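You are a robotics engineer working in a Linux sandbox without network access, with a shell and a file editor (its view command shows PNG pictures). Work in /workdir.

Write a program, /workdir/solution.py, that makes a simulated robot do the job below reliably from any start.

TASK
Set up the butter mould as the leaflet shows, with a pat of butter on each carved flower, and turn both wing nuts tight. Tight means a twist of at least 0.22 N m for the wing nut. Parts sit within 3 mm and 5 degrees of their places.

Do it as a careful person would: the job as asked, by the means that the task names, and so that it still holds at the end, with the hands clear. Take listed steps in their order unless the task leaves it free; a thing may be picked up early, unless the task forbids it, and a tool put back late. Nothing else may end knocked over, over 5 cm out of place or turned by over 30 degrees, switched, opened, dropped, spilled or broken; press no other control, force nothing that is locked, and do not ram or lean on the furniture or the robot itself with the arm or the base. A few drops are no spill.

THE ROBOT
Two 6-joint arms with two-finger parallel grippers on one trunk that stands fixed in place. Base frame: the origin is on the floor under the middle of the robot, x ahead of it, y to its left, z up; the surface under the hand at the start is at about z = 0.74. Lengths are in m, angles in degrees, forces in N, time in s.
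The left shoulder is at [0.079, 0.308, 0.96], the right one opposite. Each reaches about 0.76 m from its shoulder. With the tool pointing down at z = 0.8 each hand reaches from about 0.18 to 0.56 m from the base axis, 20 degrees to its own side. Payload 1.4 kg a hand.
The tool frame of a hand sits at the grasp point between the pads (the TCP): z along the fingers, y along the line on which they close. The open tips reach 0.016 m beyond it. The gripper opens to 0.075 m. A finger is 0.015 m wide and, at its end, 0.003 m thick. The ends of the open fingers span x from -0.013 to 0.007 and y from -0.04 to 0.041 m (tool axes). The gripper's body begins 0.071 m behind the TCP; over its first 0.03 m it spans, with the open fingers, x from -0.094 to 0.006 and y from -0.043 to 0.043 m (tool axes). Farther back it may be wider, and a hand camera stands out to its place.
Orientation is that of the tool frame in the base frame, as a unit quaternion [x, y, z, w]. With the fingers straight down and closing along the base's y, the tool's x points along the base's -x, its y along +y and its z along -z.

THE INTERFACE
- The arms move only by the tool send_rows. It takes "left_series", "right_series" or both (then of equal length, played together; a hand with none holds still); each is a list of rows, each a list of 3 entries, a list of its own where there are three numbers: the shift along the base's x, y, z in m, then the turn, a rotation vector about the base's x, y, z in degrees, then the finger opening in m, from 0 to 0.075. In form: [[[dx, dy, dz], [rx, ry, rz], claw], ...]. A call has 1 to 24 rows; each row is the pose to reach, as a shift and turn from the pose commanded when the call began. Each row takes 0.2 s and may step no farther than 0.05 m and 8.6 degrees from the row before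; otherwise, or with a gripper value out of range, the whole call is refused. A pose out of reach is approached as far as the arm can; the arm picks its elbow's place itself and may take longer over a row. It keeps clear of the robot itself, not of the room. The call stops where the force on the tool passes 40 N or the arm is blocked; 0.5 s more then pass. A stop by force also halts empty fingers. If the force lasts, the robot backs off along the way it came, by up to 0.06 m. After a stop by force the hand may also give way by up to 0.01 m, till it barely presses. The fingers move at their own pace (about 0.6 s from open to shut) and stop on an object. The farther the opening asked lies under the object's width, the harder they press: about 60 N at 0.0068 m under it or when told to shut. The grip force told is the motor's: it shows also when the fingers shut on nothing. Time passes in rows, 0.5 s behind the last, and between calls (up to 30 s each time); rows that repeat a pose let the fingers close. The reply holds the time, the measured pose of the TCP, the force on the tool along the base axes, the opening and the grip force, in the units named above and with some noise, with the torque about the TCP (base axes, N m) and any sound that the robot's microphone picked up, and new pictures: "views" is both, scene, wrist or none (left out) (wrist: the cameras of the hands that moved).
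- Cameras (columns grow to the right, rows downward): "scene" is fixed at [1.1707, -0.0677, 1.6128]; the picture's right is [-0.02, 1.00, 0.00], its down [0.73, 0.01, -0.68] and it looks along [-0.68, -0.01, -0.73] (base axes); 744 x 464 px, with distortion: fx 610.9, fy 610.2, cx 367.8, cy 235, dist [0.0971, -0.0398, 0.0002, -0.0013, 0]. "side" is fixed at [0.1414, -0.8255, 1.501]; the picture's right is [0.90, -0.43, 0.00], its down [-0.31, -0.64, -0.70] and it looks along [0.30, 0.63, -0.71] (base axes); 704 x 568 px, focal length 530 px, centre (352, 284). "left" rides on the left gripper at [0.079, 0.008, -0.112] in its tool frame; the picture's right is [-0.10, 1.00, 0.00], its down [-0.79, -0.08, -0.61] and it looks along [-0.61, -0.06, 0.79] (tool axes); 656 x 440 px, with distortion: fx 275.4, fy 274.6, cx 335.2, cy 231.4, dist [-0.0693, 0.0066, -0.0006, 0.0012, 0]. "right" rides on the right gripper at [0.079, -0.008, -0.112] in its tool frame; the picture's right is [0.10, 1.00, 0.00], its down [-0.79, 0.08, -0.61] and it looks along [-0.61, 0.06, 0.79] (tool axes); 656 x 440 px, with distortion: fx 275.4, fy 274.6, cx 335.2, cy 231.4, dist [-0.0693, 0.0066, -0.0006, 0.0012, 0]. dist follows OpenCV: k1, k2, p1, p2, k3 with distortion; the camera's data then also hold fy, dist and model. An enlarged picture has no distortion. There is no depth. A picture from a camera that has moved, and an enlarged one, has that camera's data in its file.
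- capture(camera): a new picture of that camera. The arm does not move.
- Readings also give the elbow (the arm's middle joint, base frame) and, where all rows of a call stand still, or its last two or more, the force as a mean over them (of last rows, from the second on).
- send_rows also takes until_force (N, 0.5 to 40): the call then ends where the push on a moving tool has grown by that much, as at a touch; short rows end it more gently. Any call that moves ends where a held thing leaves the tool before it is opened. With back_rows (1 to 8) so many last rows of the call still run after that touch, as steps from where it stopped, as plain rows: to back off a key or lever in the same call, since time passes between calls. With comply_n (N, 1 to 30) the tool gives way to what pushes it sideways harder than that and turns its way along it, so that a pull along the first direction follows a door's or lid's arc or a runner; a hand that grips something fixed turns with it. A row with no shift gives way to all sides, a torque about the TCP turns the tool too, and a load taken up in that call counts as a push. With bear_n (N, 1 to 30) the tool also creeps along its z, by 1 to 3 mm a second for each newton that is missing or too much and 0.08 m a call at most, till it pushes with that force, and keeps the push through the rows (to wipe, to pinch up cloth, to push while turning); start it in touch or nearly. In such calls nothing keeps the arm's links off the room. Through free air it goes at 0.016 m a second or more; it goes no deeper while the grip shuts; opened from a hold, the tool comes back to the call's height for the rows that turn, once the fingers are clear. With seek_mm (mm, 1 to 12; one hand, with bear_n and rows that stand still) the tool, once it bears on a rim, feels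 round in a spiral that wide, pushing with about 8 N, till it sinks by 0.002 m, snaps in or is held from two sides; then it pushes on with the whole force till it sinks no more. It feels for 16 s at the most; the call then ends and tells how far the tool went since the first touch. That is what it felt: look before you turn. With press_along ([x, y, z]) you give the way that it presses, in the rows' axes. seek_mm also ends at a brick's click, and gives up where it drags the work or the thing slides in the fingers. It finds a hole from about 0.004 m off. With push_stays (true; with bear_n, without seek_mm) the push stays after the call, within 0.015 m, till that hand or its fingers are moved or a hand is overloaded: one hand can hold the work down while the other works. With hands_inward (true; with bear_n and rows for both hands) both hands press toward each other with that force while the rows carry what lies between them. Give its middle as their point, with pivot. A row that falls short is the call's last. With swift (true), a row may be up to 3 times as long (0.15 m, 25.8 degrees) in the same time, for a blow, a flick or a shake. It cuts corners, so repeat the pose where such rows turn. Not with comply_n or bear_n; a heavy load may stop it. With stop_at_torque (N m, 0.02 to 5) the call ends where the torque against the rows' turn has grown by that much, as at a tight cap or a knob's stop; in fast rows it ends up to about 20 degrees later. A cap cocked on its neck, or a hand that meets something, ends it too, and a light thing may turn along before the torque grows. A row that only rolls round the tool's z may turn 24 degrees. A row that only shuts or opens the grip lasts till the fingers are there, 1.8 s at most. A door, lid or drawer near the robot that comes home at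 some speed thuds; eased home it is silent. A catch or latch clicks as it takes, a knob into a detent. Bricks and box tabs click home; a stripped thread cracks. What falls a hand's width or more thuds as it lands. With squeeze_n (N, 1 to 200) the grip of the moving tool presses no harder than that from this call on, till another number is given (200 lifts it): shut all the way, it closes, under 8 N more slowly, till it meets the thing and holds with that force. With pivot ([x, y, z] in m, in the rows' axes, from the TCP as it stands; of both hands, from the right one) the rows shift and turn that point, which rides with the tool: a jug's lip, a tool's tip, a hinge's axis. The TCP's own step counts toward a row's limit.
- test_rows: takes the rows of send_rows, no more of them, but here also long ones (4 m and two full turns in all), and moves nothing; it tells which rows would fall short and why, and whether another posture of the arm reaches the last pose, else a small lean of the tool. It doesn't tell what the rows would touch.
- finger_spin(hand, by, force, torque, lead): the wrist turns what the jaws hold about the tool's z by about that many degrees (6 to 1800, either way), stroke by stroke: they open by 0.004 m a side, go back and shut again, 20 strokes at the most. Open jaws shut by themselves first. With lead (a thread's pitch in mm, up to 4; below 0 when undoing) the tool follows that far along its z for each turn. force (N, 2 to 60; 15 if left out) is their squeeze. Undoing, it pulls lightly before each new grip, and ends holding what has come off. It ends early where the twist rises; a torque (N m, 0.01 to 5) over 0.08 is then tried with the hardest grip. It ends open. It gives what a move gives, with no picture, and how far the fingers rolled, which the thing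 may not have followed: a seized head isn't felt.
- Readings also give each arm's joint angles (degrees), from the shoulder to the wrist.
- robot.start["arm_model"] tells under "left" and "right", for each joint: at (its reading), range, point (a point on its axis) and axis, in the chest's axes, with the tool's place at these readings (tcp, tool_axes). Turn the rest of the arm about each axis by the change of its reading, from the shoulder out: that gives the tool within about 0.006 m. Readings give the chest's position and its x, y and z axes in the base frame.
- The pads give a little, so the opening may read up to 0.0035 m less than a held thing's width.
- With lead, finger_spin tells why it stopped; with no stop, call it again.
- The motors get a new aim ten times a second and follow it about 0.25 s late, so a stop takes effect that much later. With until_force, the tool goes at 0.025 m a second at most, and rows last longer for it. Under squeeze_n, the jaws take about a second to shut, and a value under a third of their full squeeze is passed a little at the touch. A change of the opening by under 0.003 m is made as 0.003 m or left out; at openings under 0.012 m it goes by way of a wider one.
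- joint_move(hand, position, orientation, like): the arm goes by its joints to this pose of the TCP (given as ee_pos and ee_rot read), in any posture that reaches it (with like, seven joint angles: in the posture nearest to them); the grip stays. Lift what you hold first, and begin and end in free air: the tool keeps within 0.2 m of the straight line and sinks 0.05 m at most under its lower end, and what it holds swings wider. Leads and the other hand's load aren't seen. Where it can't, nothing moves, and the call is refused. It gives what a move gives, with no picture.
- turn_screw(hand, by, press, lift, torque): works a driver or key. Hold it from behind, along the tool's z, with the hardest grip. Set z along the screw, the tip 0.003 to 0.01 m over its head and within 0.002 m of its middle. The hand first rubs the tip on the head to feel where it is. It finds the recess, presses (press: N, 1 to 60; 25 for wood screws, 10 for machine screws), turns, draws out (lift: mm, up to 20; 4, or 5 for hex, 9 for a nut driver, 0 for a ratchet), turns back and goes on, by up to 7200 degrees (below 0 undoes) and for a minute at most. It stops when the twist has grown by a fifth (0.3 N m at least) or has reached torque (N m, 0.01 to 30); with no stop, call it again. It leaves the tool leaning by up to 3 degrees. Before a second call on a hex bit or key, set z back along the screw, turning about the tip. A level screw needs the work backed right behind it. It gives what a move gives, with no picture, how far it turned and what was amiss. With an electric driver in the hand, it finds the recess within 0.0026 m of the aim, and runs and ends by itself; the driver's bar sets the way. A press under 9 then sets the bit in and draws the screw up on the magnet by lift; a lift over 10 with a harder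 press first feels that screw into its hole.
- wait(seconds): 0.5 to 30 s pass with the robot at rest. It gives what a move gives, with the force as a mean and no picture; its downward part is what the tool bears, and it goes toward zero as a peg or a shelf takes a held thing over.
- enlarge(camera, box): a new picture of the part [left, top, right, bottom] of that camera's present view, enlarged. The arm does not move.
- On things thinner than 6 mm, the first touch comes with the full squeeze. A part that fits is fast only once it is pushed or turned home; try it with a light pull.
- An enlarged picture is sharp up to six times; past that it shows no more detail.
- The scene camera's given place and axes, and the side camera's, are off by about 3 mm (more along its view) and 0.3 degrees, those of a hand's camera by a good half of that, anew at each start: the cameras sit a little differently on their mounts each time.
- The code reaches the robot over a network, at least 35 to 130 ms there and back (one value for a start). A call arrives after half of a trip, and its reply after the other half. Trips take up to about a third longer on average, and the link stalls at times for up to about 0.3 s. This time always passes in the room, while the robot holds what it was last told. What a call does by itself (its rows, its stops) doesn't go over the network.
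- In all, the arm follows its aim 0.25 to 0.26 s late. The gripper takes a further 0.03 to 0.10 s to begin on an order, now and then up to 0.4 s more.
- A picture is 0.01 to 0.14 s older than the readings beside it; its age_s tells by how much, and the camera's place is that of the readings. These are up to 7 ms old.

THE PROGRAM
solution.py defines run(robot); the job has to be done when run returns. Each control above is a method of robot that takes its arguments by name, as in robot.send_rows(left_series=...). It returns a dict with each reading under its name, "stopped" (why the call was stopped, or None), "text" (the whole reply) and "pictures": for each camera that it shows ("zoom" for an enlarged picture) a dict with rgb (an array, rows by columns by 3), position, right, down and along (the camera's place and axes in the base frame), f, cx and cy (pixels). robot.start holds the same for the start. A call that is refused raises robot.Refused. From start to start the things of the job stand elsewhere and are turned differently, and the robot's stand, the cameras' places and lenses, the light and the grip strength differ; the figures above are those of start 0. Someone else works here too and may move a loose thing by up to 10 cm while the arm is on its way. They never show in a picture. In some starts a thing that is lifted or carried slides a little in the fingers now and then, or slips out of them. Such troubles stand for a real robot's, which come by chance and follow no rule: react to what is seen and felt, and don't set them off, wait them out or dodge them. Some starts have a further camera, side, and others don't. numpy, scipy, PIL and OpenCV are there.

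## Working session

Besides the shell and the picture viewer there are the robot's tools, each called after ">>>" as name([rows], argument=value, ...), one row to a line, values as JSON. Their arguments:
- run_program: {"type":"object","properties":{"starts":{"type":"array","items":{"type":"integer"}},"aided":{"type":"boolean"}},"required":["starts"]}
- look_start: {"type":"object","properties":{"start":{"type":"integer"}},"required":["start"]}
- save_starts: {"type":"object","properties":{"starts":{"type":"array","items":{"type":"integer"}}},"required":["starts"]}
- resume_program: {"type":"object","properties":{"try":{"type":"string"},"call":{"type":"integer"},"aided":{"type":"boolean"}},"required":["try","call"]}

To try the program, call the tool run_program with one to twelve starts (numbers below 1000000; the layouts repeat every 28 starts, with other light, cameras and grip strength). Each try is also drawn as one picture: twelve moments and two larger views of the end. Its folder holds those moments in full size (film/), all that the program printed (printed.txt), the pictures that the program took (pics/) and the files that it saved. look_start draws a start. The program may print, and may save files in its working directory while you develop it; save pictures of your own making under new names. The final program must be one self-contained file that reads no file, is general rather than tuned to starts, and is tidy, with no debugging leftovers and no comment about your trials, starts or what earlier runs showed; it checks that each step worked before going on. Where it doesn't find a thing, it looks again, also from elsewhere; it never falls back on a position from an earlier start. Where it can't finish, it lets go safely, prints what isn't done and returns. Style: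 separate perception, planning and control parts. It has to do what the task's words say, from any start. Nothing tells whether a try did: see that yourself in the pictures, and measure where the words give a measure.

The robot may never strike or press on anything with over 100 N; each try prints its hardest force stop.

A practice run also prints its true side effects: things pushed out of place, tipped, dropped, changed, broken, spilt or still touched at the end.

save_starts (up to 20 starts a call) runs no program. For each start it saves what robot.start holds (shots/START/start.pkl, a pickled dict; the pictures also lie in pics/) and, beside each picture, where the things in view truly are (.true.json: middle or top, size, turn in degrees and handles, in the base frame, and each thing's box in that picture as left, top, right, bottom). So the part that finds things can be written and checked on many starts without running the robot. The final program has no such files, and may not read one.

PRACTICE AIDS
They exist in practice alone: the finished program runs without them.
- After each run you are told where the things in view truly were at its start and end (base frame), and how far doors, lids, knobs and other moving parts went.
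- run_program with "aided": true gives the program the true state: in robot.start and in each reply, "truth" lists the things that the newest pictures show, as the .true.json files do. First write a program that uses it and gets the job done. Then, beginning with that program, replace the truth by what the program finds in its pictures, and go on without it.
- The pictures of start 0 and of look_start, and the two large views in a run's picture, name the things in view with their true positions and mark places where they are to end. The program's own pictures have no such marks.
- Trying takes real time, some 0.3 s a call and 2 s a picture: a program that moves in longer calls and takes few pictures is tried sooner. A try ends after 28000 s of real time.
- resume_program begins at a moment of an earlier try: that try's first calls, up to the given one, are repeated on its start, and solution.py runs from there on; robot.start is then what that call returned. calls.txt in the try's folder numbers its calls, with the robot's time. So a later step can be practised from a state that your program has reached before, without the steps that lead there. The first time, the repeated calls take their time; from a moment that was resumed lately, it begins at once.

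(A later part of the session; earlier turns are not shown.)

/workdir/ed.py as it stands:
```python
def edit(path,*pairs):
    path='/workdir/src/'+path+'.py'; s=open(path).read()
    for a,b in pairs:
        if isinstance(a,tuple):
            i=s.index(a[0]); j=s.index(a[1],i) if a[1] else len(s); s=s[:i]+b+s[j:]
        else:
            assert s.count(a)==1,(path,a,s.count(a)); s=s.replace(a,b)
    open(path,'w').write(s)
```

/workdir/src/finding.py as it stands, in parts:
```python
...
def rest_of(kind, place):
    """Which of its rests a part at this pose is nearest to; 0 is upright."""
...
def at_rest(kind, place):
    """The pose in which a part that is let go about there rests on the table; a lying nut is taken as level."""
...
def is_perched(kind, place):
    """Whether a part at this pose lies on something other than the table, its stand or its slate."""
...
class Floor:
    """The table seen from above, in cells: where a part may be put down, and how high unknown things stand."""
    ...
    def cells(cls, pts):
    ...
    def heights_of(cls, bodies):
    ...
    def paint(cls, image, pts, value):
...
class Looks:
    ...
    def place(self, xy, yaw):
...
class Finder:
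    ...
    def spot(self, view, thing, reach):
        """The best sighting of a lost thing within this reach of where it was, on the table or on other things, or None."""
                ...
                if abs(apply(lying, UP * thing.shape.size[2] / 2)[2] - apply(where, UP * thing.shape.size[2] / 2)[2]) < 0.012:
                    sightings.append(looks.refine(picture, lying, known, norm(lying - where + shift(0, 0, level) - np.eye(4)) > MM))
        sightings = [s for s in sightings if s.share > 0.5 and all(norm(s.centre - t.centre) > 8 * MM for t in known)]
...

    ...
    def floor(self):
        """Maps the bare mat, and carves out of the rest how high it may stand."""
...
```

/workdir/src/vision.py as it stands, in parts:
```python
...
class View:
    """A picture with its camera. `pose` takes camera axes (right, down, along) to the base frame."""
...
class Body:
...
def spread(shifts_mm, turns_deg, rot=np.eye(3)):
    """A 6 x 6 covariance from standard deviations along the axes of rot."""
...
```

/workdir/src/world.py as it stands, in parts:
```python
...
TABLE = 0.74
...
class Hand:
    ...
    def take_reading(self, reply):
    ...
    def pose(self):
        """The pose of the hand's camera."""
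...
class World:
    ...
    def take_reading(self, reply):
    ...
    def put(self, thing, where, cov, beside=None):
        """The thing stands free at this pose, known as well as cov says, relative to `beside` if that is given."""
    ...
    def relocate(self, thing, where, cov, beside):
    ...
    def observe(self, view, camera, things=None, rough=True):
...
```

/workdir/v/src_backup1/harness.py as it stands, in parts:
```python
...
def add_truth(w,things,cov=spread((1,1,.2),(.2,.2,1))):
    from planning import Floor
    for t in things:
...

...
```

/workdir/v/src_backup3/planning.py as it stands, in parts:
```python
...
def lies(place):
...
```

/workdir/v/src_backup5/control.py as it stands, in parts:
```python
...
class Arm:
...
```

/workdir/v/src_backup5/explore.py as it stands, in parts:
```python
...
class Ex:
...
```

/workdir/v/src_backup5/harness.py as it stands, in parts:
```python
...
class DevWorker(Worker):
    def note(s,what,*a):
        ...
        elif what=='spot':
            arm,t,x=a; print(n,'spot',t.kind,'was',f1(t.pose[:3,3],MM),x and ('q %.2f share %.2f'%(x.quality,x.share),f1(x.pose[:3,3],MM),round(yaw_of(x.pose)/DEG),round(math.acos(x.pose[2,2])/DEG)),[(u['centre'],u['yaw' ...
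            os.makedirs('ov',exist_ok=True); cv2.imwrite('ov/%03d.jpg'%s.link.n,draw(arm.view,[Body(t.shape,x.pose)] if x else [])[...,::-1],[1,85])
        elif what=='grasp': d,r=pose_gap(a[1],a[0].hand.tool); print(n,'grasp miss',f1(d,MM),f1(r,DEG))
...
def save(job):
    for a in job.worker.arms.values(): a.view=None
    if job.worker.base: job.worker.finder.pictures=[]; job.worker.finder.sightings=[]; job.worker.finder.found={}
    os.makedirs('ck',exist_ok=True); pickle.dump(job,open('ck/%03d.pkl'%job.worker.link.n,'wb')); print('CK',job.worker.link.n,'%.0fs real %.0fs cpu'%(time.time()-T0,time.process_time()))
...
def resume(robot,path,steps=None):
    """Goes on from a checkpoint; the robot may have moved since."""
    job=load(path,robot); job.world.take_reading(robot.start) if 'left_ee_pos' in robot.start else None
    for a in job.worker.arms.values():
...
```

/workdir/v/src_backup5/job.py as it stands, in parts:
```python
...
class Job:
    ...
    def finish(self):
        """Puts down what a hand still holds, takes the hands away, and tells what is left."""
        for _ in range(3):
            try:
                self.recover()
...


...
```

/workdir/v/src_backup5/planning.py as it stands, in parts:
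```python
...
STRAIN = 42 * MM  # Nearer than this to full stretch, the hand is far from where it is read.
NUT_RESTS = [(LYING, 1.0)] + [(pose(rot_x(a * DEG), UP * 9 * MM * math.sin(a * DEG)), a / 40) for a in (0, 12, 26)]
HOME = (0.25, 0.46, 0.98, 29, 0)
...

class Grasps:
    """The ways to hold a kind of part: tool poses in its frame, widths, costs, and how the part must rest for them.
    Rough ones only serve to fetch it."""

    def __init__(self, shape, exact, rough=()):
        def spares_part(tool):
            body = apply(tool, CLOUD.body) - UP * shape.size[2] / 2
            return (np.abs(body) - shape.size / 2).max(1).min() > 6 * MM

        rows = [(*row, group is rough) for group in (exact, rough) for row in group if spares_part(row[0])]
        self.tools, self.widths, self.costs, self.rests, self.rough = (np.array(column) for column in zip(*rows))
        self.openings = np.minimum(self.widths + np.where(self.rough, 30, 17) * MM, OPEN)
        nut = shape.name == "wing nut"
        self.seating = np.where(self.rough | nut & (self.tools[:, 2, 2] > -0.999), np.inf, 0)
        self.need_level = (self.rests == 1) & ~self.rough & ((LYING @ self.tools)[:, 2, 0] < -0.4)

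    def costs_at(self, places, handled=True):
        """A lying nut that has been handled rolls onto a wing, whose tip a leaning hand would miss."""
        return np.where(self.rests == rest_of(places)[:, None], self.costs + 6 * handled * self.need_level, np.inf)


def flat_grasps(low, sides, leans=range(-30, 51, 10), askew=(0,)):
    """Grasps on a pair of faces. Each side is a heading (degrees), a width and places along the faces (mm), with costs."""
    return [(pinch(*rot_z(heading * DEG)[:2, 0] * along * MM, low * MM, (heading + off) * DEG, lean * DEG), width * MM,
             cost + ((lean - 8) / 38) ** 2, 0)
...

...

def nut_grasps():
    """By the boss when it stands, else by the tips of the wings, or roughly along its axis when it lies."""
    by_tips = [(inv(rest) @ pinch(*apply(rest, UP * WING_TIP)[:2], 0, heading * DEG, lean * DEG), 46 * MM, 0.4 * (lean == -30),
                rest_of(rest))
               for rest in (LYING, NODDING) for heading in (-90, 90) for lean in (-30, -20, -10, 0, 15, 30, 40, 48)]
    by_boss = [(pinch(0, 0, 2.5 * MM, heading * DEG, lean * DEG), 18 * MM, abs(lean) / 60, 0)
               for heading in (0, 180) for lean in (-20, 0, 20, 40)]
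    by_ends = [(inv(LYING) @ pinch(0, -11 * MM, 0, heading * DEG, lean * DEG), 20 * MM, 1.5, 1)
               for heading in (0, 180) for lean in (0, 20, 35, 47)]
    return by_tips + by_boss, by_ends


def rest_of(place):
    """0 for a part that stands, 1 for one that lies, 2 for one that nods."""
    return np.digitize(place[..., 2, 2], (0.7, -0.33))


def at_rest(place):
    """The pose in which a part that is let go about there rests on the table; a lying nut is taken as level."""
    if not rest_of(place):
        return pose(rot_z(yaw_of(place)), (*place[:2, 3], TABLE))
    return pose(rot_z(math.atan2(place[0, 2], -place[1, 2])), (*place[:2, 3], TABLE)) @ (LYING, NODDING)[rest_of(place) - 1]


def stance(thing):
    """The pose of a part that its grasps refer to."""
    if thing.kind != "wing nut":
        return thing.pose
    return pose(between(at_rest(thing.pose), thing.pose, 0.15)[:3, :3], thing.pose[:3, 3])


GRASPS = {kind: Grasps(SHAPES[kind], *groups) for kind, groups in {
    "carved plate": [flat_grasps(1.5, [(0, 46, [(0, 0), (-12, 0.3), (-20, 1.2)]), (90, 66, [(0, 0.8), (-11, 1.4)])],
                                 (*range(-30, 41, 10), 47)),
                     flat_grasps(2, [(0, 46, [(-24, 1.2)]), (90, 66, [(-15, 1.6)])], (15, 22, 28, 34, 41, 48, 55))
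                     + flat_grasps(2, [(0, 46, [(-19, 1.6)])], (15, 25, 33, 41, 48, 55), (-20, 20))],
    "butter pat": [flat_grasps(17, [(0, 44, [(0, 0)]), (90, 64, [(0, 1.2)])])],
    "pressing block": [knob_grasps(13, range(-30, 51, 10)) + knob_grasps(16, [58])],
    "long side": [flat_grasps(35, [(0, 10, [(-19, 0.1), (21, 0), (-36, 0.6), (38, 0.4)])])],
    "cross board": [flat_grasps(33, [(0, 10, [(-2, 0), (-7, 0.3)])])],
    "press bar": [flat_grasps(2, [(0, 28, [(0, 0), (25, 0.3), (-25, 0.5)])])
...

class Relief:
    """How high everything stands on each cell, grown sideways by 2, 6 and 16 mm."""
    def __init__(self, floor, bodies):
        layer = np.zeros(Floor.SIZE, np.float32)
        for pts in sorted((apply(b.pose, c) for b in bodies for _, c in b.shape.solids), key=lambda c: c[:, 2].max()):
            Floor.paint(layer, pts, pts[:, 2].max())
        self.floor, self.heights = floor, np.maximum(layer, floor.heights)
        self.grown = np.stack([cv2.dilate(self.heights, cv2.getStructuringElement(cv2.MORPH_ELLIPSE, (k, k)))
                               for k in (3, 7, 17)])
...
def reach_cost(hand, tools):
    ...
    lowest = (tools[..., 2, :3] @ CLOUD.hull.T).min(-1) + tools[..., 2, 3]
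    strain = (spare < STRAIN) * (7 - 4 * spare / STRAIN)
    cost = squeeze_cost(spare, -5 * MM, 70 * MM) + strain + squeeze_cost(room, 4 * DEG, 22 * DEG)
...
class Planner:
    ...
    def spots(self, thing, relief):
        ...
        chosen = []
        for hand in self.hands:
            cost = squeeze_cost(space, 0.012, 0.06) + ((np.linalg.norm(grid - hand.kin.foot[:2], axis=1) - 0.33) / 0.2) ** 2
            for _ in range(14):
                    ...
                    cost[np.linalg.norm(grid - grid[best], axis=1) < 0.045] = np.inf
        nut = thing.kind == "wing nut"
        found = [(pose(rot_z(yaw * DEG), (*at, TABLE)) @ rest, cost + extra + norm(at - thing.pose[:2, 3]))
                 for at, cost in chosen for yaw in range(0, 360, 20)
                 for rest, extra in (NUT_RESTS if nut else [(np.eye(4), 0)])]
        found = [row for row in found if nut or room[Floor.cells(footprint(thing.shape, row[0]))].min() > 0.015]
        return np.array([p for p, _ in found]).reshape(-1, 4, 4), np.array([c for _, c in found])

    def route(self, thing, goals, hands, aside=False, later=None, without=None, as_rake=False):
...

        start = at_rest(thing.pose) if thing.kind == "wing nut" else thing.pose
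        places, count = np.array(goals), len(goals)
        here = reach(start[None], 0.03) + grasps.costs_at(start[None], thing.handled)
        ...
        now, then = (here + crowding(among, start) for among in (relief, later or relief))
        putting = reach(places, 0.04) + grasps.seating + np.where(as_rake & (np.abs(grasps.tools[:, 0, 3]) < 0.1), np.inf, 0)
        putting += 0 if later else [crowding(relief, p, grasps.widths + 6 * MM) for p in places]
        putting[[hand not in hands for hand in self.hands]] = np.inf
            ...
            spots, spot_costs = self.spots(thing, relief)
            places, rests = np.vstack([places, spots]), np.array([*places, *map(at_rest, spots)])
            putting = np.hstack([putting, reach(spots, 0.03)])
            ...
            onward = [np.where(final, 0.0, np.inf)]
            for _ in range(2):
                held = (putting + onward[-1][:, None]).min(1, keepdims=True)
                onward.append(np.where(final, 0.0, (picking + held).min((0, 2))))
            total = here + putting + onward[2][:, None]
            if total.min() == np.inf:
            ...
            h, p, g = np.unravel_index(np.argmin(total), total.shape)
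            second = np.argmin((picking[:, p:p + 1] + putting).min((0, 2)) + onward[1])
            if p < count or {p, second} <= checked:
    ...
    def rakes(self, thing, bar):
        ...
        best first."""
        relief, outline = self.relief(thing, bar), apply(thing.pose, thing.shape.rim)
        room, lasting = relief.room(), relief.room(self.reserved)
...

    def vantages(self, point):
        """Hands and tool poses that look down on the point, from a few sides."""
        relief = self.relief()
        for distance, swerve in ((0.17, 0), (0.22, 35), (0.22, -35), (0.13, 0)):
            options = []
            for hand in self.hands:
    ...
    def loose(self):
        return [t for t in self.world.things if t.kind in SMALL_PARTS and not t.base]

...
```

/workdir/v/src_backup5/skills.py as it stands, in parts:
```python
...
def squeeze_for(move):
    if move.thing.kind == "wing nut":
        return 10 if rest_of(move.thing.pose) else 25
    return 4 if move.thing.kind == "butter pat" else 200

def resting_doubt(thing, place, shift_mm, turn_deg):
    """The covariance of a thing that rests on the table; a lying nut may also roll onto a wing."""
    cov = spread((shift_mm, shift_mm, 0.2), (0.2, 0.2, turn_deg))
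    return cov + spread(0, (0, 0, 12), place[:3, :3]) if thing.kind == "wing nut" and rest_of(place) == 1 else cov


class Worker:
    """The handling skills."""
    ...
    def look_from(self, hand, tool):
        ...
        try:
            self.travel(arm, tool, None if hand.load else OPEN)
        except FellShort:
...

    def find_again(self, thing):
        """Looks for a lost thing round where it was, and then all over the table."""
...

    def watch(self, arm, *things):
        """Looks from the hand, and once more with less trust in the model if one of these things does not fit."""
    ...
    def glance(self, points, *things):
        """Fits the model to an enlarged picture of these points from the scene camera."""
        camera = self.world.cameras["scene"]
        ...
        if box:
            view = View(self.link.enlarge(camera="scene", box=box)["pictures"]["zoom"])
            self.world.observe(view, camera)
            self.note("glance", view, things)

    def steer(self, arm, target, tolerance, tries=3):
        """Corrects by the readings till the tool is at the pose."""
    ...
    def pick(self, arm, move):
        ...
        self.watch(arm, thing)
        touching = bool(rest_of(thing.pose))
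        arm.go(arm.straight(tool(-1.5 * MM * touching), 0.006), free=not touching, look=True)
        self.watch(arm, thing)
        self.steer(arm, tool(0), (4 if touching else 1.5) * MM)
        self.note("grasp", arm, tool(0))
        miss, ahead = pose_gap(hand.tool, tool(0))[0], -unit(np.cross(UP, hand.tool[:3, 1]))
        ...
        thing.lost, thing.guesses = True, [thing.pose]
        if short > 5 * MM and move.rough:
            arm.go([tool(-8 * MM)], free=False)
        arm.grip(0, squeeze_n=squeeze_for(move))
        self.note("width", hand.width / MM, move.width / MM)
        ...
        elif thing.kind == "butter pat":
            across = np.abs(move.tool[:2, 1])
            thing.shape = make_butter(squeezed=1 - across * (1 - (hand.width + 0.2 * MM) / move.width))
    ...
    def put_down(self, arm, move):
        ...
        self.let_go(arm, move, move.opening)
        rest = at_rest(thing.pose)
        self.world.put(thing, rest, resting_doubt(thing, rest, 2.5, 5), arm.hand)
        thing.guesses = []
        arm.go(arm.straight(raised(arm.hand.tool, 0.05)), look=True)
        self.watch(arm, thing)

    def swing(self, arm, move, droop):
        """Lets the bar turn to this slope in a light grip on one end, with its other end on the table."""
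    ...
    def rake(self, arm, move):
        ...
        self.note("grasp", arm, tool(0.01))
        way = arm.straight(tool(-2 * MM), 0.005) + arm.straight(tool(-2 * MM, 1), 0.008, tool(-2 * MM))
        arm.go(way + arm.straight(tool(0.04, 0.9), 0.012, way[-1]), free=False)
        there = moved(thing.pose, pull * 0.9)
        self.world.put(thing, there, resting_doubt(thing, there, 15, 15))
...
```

```bash
cd /workdir; python - <<'E'
from ed import edit
edit('finding',('norm(lying - where + shift(0, 0, level) - np.eye(4)) > MM))','is_perched(thing.kind, lying)))'))
edit('planning',
('NUT_RESTS = [(LYING, 1.0)] + [(pose(rot_x(a * DEG), UP * 9 * MM * math.sin(a * DEG)), a / 40) for a in (0, 12, 26)]',
 'NUT_RESTS = [(LYING, 1.0)] + [(pose(rot_x(a * DEG), UP * 9 * MM * math.sin(a * DEG)), a / 40) for a in (0, 12, 26)]'),
(('class Grasps:','def flat_grasps'),'''class Grasps:
    """The ways to hold a kind of part: tool poses in its frame, widths, costs, and for a nut how it must rest.
    Only the `seating` ones serve to build it in. The fingers go into the notches of a board that lies flat in `notched`
    ones, and `rough` ones leave the part some way to shift."""

    def __init__(self, kind, seating, fetching=(), notched=(), rough=()):
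        def spares_part(tool):
            body = apply(tool, CLOUD.body) - UP * SHAPES[kind].size[2] / 2
            return (np.abs(body) - SHAPES[kind].size / 2).max(1).min() > 6 * MM

        rows = [(*row, group) for group, rows in enumerate((seating, fetching, notched, rough)) for row in rows
                if spares_part(row[0])]
        self.tools, self.widths, self.costs, self.rests, group = (np.array(column) for column in zip(*rows))
        self.kind, self.rough, self.seating = kind, group == 3, np.where(group == 0, 0, np.inf)
        self.openings = np.minimum(self.widths + np.array([17, 17, 6, 30])[group] * MM, OPEN)
        self.need_level = (self.rests == 1) & ~self.rough & ((LYING @ self.tools)[:, 2, 0] < -0.4)

    def costs_at(self, places, handled=True):
        """A lying nut that has been handled rolls onto a wing, whose tip a leaning hand would miss."""
        suited = (self.rests == rest_of(self.kind, places)[:, None]) | (self.kind != "wing nut")
        return np.where(suited, self.costs + 6 * handled * self.need_level, np.inf)


'''),
(('def nut_grasps():','class Relief'),'''def nut_grasps():
    """By the boss when it stands, else by the tips of the wings, or roughly along its axis when it lies."""
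    def by_boss(*leans):
        return [(pinch(0, 0, 2.5 * MM, heading * DEG, lean * DEG), 18 * MM, abs(lean) / 60, 0)
                for heading in (0, 180) for lean in leans]

    by_tips = [(inv(rest) @ pinch(*apply(rest, UP * WING_TIP)[:2], 0, heading * DEG, lean * DEG), 46 * MM, 0.4 * (lean == -30), i)
               for i, rest in ((1, LYING), (2, NODDING)) for heading in (-90, 90) for lean in (-30, -20, -10, 0, 15, 30, 40, 48)]
    by_ends = [(inv(LYING) @ pinch(0, -11 * MM, 0, heading * DEG, lean * DEG), 20 * MM, 1.5 + abs(lean - 5) / 60, 1)
               for heading in (0, 180) for lean in (-25, -12, 0, 20, 35, 47)]
    return dict(seating=by_boss(0), fetching=by_tips + by_boss(-20, 20, 40), rough=by_ends)


def board_grasps(kind, low, along_top, across, notched):
    """By its faces when it stands. When it lies flat: across it, or between two notches to stand it up.
    Places on the flat board are (x, z) in its frame, in mm."""
    def lying(width, places, headings, leans):
        return [(inv(RESTS[kind][1]) @ pinch(x * MM, -z * MM, 1.5 * MM, heading * DEG, lean * DEG), width, abs(lean - 8) / 40, 0)
                for x, z in places for heading in headings for lean in leans]

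    height, (width, places, heading, leans) = SHAPES[kind].size[2], notched
    return dict(seating=flat_grasps(low, [(0, 10, along_top)]), notched=lying(width * MM, places, [heading], leans),
                fetching=lying(height, [(x, height / 2 / MM) for x in across], (0, 180), range(-30, 51, 16)))


def plate_grasps():
    """The last ones serve to turn over a plate that lies face down."""
    face_down = shift(0, 0, 12 * MM) @ pose(UPSIDE_DOWN)
    by_end = flat_grasps(1.5, [(0, 46, [(-22, 1.2)])], (-30, -10, 10, 30, 42, 52))
    return dict(seating=flat_grasps(1.5, [(0, 46, [(0, 0), (-12, 0.3), (-20, 1.2)]), (90, 66, [(0, 0.8), (-11, 1.4)])],
                                    (*range(-30, 41, 10), 47)),
                rough=flat_grasps(2, [(0, 46, [(-24, 1.2)]), (90, 66, [(-15, 1.6)])], (15, 22, 28, 34, 41, 48, 55))
                + flat_grasps(2, [(0, 46, [(-19, 1.6)])], (15, 25, 33, 41, 48, 55), (-20, 20)),
                fetching=[(face_down @ tool, *rest) for tool, *rest in by_end])


def stance(thing):
    """The pose of a part that its grasps refer to."""
    if thing.kind != "wing nut":
        return thing.pose
    return pose(between(at_rest(thing.kind, thing.pose), thing.pose, 0.15)[:3, :3], thing.pose[:3, 3])


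BAR_MIDDLE = [(0, 28, [(0, 0), (25, 0.3), (-25, 0.5)])]
GRASPS = {kind: Grasps(kind, **groups) for kind, groups in {
    "carved plate": plate_grasps(),
    "butter pat": dict(seating=flat_grasps(17, [(0, 44, [(0, 0)]), (90, 64, [(0, 1.2)])]),
                       fetching=flat_grasps(12, [(0, 44, [(-15, 1)]), (90, 64, [(-8, 2)])], (35, 45, 55))),
    "pressing block": dict(seating=knob_grasps(13, range(-30, 51, 10)) + knob_grasps(16, [58])),
    "long side": board_grasps("long side", 35, [(-19, 0.1), (21, 0), (-36, 0.6), (38, 0.4)], (-20, 20),
                              (67.1, [(-39, 47), (39, 47)], 90, (44, 52))),
    "cross board": board_grasps("cross board", 33, [(-2, 0), (-7, 0.3)], (0,), (47, [(0, 11)], -90, (53,))),
    "press bar": dict(seating=flat_grasps(2, BAR_MIDDLE, range(-30, 31, 10)),
                      fetching=flat_grasps(2, BAR_MIDDLE, (40, 50))
                      + flat_grasps(2, [(0, 28, [(RAKE_HOLD[0] / MM, 3)])], (20, 30, 40, 47, 53))),
    "wing nut": nut_grasps()}.items()}


'''),
('''        layer = np.zeros(Floor.SIZE, np.float32)
        for pts in sorted((apply(b.pose, c) for b in bodies for _, c in b.shape.solids), key=lambda c: c[:, 2].max()):
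            Floor.paint(layer, pts, pts[:, 2].max())
        self.floor, self.heights = floor, np.maximum(layer, floor.heights)
''','''        self.floor, self.heights = floor, np.maximum(Floor.heights_of(bodies), floor.heights)
'''),
('(spare < STRAIN) * (7 - 4 * spare / STRAIN)','(spare < STRAIN) * (11 - 4 * spare / STRAIN)'),
('''        nut = thing.kind == "wing nut"
        found = [(pose(rot_z(yaw * DEG), (*at, TABLE)) @ rest, cost + extra + norm(at - thing.pose[:2, 3]))
                 for at, cost in chosen for yaw in range(0, 360, 20)
                 for rest, extra in (NUT_RESTS if nut else [(np.eye(4), 0)])]
        found = [row for row in found if nut or room[Floor.cells(footprint(thing.shape, row[0]))].min() > 0.015]
''','''        nut, upset = thing.kind == "wing nut", rest_of(thing.kind, thing.pose) > 0
        rests = NUT_RESTS if nut else [(rest, 0) for rest in RESTS[thing.kind][:None if upset else 1]]
        found = [(pose(rot_z(yaw * DEG), (*at, TABLE)) @ rest, cost + extra + norm(at - thing.pose[:2, 3]))
                 for at, cost in chosen for yaw in range(0, 360, 20) for rest, extra in rests]
        found = [row for row in found if nut or room[Floor.cells(apply(row[0], thing.shape.rim))].min() > 0.015]
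'''),
('''        start = at_rest(thing.pose) if thing.kind == "wing nut" else thing.pose
''','''        start = raised(stance(thing), 2 * MM) if is_perched(thing.kind, thing.pose) else at_rest(thing.kind, thing.pose)
        start = max(start, thing.pose, key=lambda m: m[2, 3]) if thing.kind != "wing nut" else start
'''),
('''        putting = reach(places, 0.04) + grasps.seating + np.where(as_rake & (np.abs(grasps.tools[:, 0, 3]) < 0.1), np.inf, 0)
''','''        putting = reach(places, 0.04) + (np.where(np.abs(grasps.tools[:, 0, 3]) > 0.1, 0, np.inf) if as_rake else grasps.seating)
'''),
('np.array([*places, *map(at_rest, spots)])','np.array([*places, *(at_rest(thing.kind, m) for m in spots)])'),
('''            for _ in range(2):
                held =''','''            for _ in range(3):
                held ='''),
('onward[2][:, None]','onward[3][:, None]'),('.min((0, 2)) + onward[1])','.min((0, 2)) + onward[2])'),
('relief, outline = self.relief(thing, bar), apply(thing.pose, thing.shape.rim)','relief, outline = self.relief(thing), apply(thing.pose, thing.shape.rim)'),
('''        return [t for t in self.world.things if t.kind in SMALL_PARTS and not t.base]''',
 '''        return [t for t in self.world.things if (t.kind in SMALL_PARTS or t.tried_grasps) and not t.base]'''),
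('''            for hand in self.hands:
                heading =''','''            for hand in self.free_hands():
                heading ='''),
('''        relief = self.relief()
        for hand in self.hands:
            for tool in''','''        relief = self.relief()
        for hand in self.free_hands():
            for tool in'''),
('''    def vantages(self, point):''','''    def free_hands(self):
        return [hand for hand in self.hands if not hand.load]

    def vantages(self, point):'''),
)
edit('job',('at_rest(thing.pose)','at_rest(thing.kind, thing.pose)'))
edit('skills',
('''        return 10 if rest_of(move.thing.pose) else 25''','''        return 10 if move.width > 0.03 else 25'''),
(('def resting_doubt','class Worker'),'''def resting_doubt(thing, place, shift_mm, turn_deg):
    """The covariance of a thing that rests on the table or on other things; a lying nut may also roll onto a wing."""
    cov = spread((shift_mm, shift_mm, 0.2), (0.2, 0.2, turn_deg)) + is_perched(thing.kind, place) * spread(3, 4)
    return cov + (thing.kind == "wing nut" and rest_of(thing.kind, place) == 1) * spread(0, (0, 0, 12), place[:3, :3])


'''),
('self.travel(arm, tool, None if hand.load else OPEN)','self.travel(arm, tool, OPEN)'),
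(('    def find_again(self, thing):','    def watch('),'''    def search_views(self, point):
        """Pictures of the place round the point, then of the whole table, each with its camera and how far to look."""
        view = self.glance(point + box_dots((-0.12, 0.12), (-0.12, 0.12), (0, 0), 1))
        if view:
            yield view, self.world.cameras["scene"], 0.15
        for views, reach in ((self.planner.vantages(point), 0.15), (self.planner.lookouts(LOW_LOOKOUTS + HIGH_LOOKOUTS), 1.5)):
            for hand, tool in views:
                arm = self.look_from(hand, tool)
                arm.look()
                yield arm.view, hand, reach

    def find_again(self, thing):
        """Looks for a lost thing till one picture shows it clearly or two agree."""
        earlier = []
        for view, camera, reach in self.search_views(thing.centre):
            sighting = self.finder.spot(view, thing, reach)
            self.note("spot", view, thing, sighting)
            if sighting and sighting.quality > 0.5:
                if sighting.quality > 0.78 or any(norm(s.centre - sighting.centre) < 8 * MM for s in earlier):
                    self.world.relocate(thing, sighting.pose, resting_doubt(thing, sighting.pose, 3, 4), camera)
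                    return
                earlier.append(sighting)
        raise Stuck("a %s cannot be found" % thing.kind)

'''),
('''"""Fits the model to an enlarged picture of these points from the scene camera."""''','''"""Fits the model to an enlarged picture of these points from the scene camera, if it shows them, and returns it."""'''),
('''        if box:
            view = View(self.link.enlarge(camera="scene", box=box)["pictures"]["zoom"])
            self.world.observe(view, camera)
            self.note("glance", view, things)
''','''        if not box:
            return None
        view = View(self.link.enlarge(camera="scene", box=box)["pictures"]["zoom"])
        self.world.observe(view, camera)
        self.note("glance", view, things)
        return view
'''),
('''        touching = bool(rest_of(thing.pose))
        arm.go(arm.straight(tool(-1.5 * MM * touching), 0.006), free=not touching, look=True)
        self.watch(arm, thing)
        self.steer(arm, tool(0), (4 if touching else 1.5) * MM)
''','''        touching = thing.kind == "wing nut" and rest_of(thing.kind, thing.pose) > 0
        arm.go(arm.straight(tool(3 * MM * touching), 0.006), look=True)
        self.watch(arm, thing)
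        self.steer(arm, tool(3 * MM * touching), 1.5 * MM)
        if touching:
            arm.go(arm.straight(tool(-1.5 * MM), 0.003), free=False)
'''),
('''        if short > 5 * MM and move.rough:
            arm.go([tool(-8 * MM)], free=False)
''',''),
('''            across = np.abs(move.tool[:2, 1])''','''            across = np.abs(move.tool[:2, 1])'''),
('''        rest = at_rest(thing.pose)
''','''        rest = at_rest(thing.kind, thing.pose)
'''),
('''        arm.go(arm.straight(raised(arm.hand.tool, 0.05)), look=True)
        self.watch(arm, thing)

    def swing''','''        back = -unit(arm.hand.tool[:3, 2] * [1, 1, 0]) * 0.02 * (move.opening < move.width + 7 * MM)
        clear = moved(arm.hand.tool, back + UP * 4 * MM)
        arm.go(arm.straight(clear, 0.007) + arm.straight(raised(clear, 0.046), start=clear), look=True)
        self.watch(arm, thing)

    def swing'''),
('''        way = arm.straight(tool(-2 * MM), 0.005) + arm.straight(tool(-2 * MM, 1), 0.008, tool(-2 * MM))
        arm.go(way + arm.straight(tool(0.04, 0.9), 0.012, way[-1]), free=False)
''','''        low, end = -5 * MM, 1 + 0.02 / norm(pull)
        way = arm.straight(tool(low), 0.005) + arm.straight(tool(low, end), 0.008, tool(low))
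        arm.go(way + arm.straight(tool(0.04, end - 0.1), 0.012, way[-1]), free=False)
'''))
edit('harness',('''            arm,t,x=a; print(n,'spot\'''','''            view,t,x=a; print(n,'spot\''''),("draw(arm.view,[Body(t.shape,x.pose)] if x else [])","draw(view,[Body(x.looks.shape,x.pose)] if x else [])"))
E
cat > t_spot.py <<'E'
"""t_spot.py run ck first last kind : replays the recorded pictures through spot()."""
import sys,glob; sys.path.insert(0,'/workdir/src')
from harness import *
run,ck,a,b=sys.argv[1],*map(int,sys.argv[2:5])
job=load(f'runs/{run}/ck/{ck:03d}.pkl'); W=job.world; F=job.worker.finder
if len(sys.argv)>5: 
    th=job.move.thing
    if th.holder: W.put(th,at_rest(th.kind,th.pose),spread(30,30))
    th.lost=True
th=[t for t in W.things if t.lost][0]; ims=[]
for n in range(ck+1,b+1):
    k,kw,r=pickle.load(open(f'runs/{run}/rec/{n:03d}.pkl','rb'))
    if 'left_ee_pos' in r: W.take_reading(r)
    for name,p in r['pictures'].items():
        if n<a: continue
        cam=W.hands.get(name) or W.cameras['scene']; v=View(p); W.observe(v,cam); t0=time.time(); x=F.spot(v,th,0.15)
        print(n,name,'%.1fs'%(time.time()-t0),x and ('q %.2f share %.2f'%(x.quality,x.share),f1(x.centre,MM),round(yaw_of(x.pose)/DEG),round(math.acos(x.pose[2,2])/DEG)),[(u['centre'],u['yaw'],u['tilt']) for u in r.get('truth') or [] if u['name'] in SH and SH[u['name']].name==th.kind])
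        cv2.imwrite(f'/tmp/s{len(ims)}.jpg',draw(v,[Body(x.looks.shape,x.pose)] if x else [])[...,::-1]); ims.append(n)
E
python t_spot.py 059_start15 140 143 147 held; python t_spot.py 059_start18 346 348 352
```

```text
143 left 8.9s ('q 0.79 share 0.97', '[513.4 172.4 744.2]', 121, 90) [([0.517, 0.167, 0.745], -59.0, 90), ([0.366, 0.401, 0.776], -18.0, 0)]
144 left 8.4s ('q 0.96 share 1.00', '[512.9 172.0 744.7]', 121, 90) [([0.517, 0.167, 0.745], -59.0, 90), ([0.366, 0.401, 0.776], -18.0, 0)]
145 left 8.7s ('q 0.98 share 0.97', '[513.4 172.4 744.4]', 122, 90) [([0.517, 0.167, 0.745], -59.0, 90), ([0.366, 0.401, 0.776], -18.0, 0)]
146 left 9.6s ('q 0.91 share 0.95', '[513.1 172.1 744.2]', 122, 90) [([0.517, 0.167, 0.745], -59.0, 90), ([0.366, 0.401, 0.776], -18.0, 0)]
147 left 8.0s ('q 0.30 share 1.00', '[235.0 230.7 768.3]', 91, 1) [([0.517, 0.167, 0.745], -59.0, 90), ([0.366, 0.401, 0.776], -18.0, 0)]
348 left 2.5s None [([0.366, 0.09, 0.8], -90.0, 0)]
349 left 2.1s None [([0.366, 0.09, 0.8], -90.0, 0)]
350 left 2.3s None [([0.366, 0.09, 0.8], -90.0, 0)]
351 left 2.2s ('q 0.71 share 0.59', '[372.6 84.0 800.3]', 89, 0) [([0.366, 0.09, 0.8], -90.0, 0)]
352 left 1.7s ('q 0.86 share 0.72', '[373.8 83.8 799.9]', 88, 0) [([0.366, 0.09, 0.8], -90.0, 0)]
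```

```bash
cd /workdir && ls && wc -l src/*.py && cat solution.py
```

```text
build.py
crop.py
dev.py
dev_solution.py
ed.py
lay.py
mont.py
pics
replay.py
runs
shots
solution.py
src
start0
sumlog.sh
t_arms.py
t_ba.py
t_beam.py
t_but.py
t_but2.py
t_but3.py
t_cmd.py
t_col.py
t_det.py
t_det2.py
t_det3.py
t_dim.py
t_dims.py
t_err.py
t_fail.py
t_far.py
t_fing.py
t_fing2.py
t_fit.py
t_go.py
t_guard.py
t_guard2.py
t_jerr.py
t_jerr2.py
t_kin.py
t_look.py
t_loop.py
t_map.py
t_noise.py
t_nut.py
t_plan.py
t_rake.py
t_rows.py
t_spot.py
t_truth.py
topdown.py
v
   155 src/control.py
    51 src/explore.py
   380 src/finding.py
    96 src/geom.py
   129 src/harness.py
   187 src/job.py
    70 src/kin.py
   454 src/planning.py
   210 src/shapes.py
   574 src/skills.py
   292 src/vision.py
   391 src/world.py
  2989 total
import sys; sys.path.insert(0,'/workdir/src')
from harness import *
def run(robot): dev_run(robot)
```

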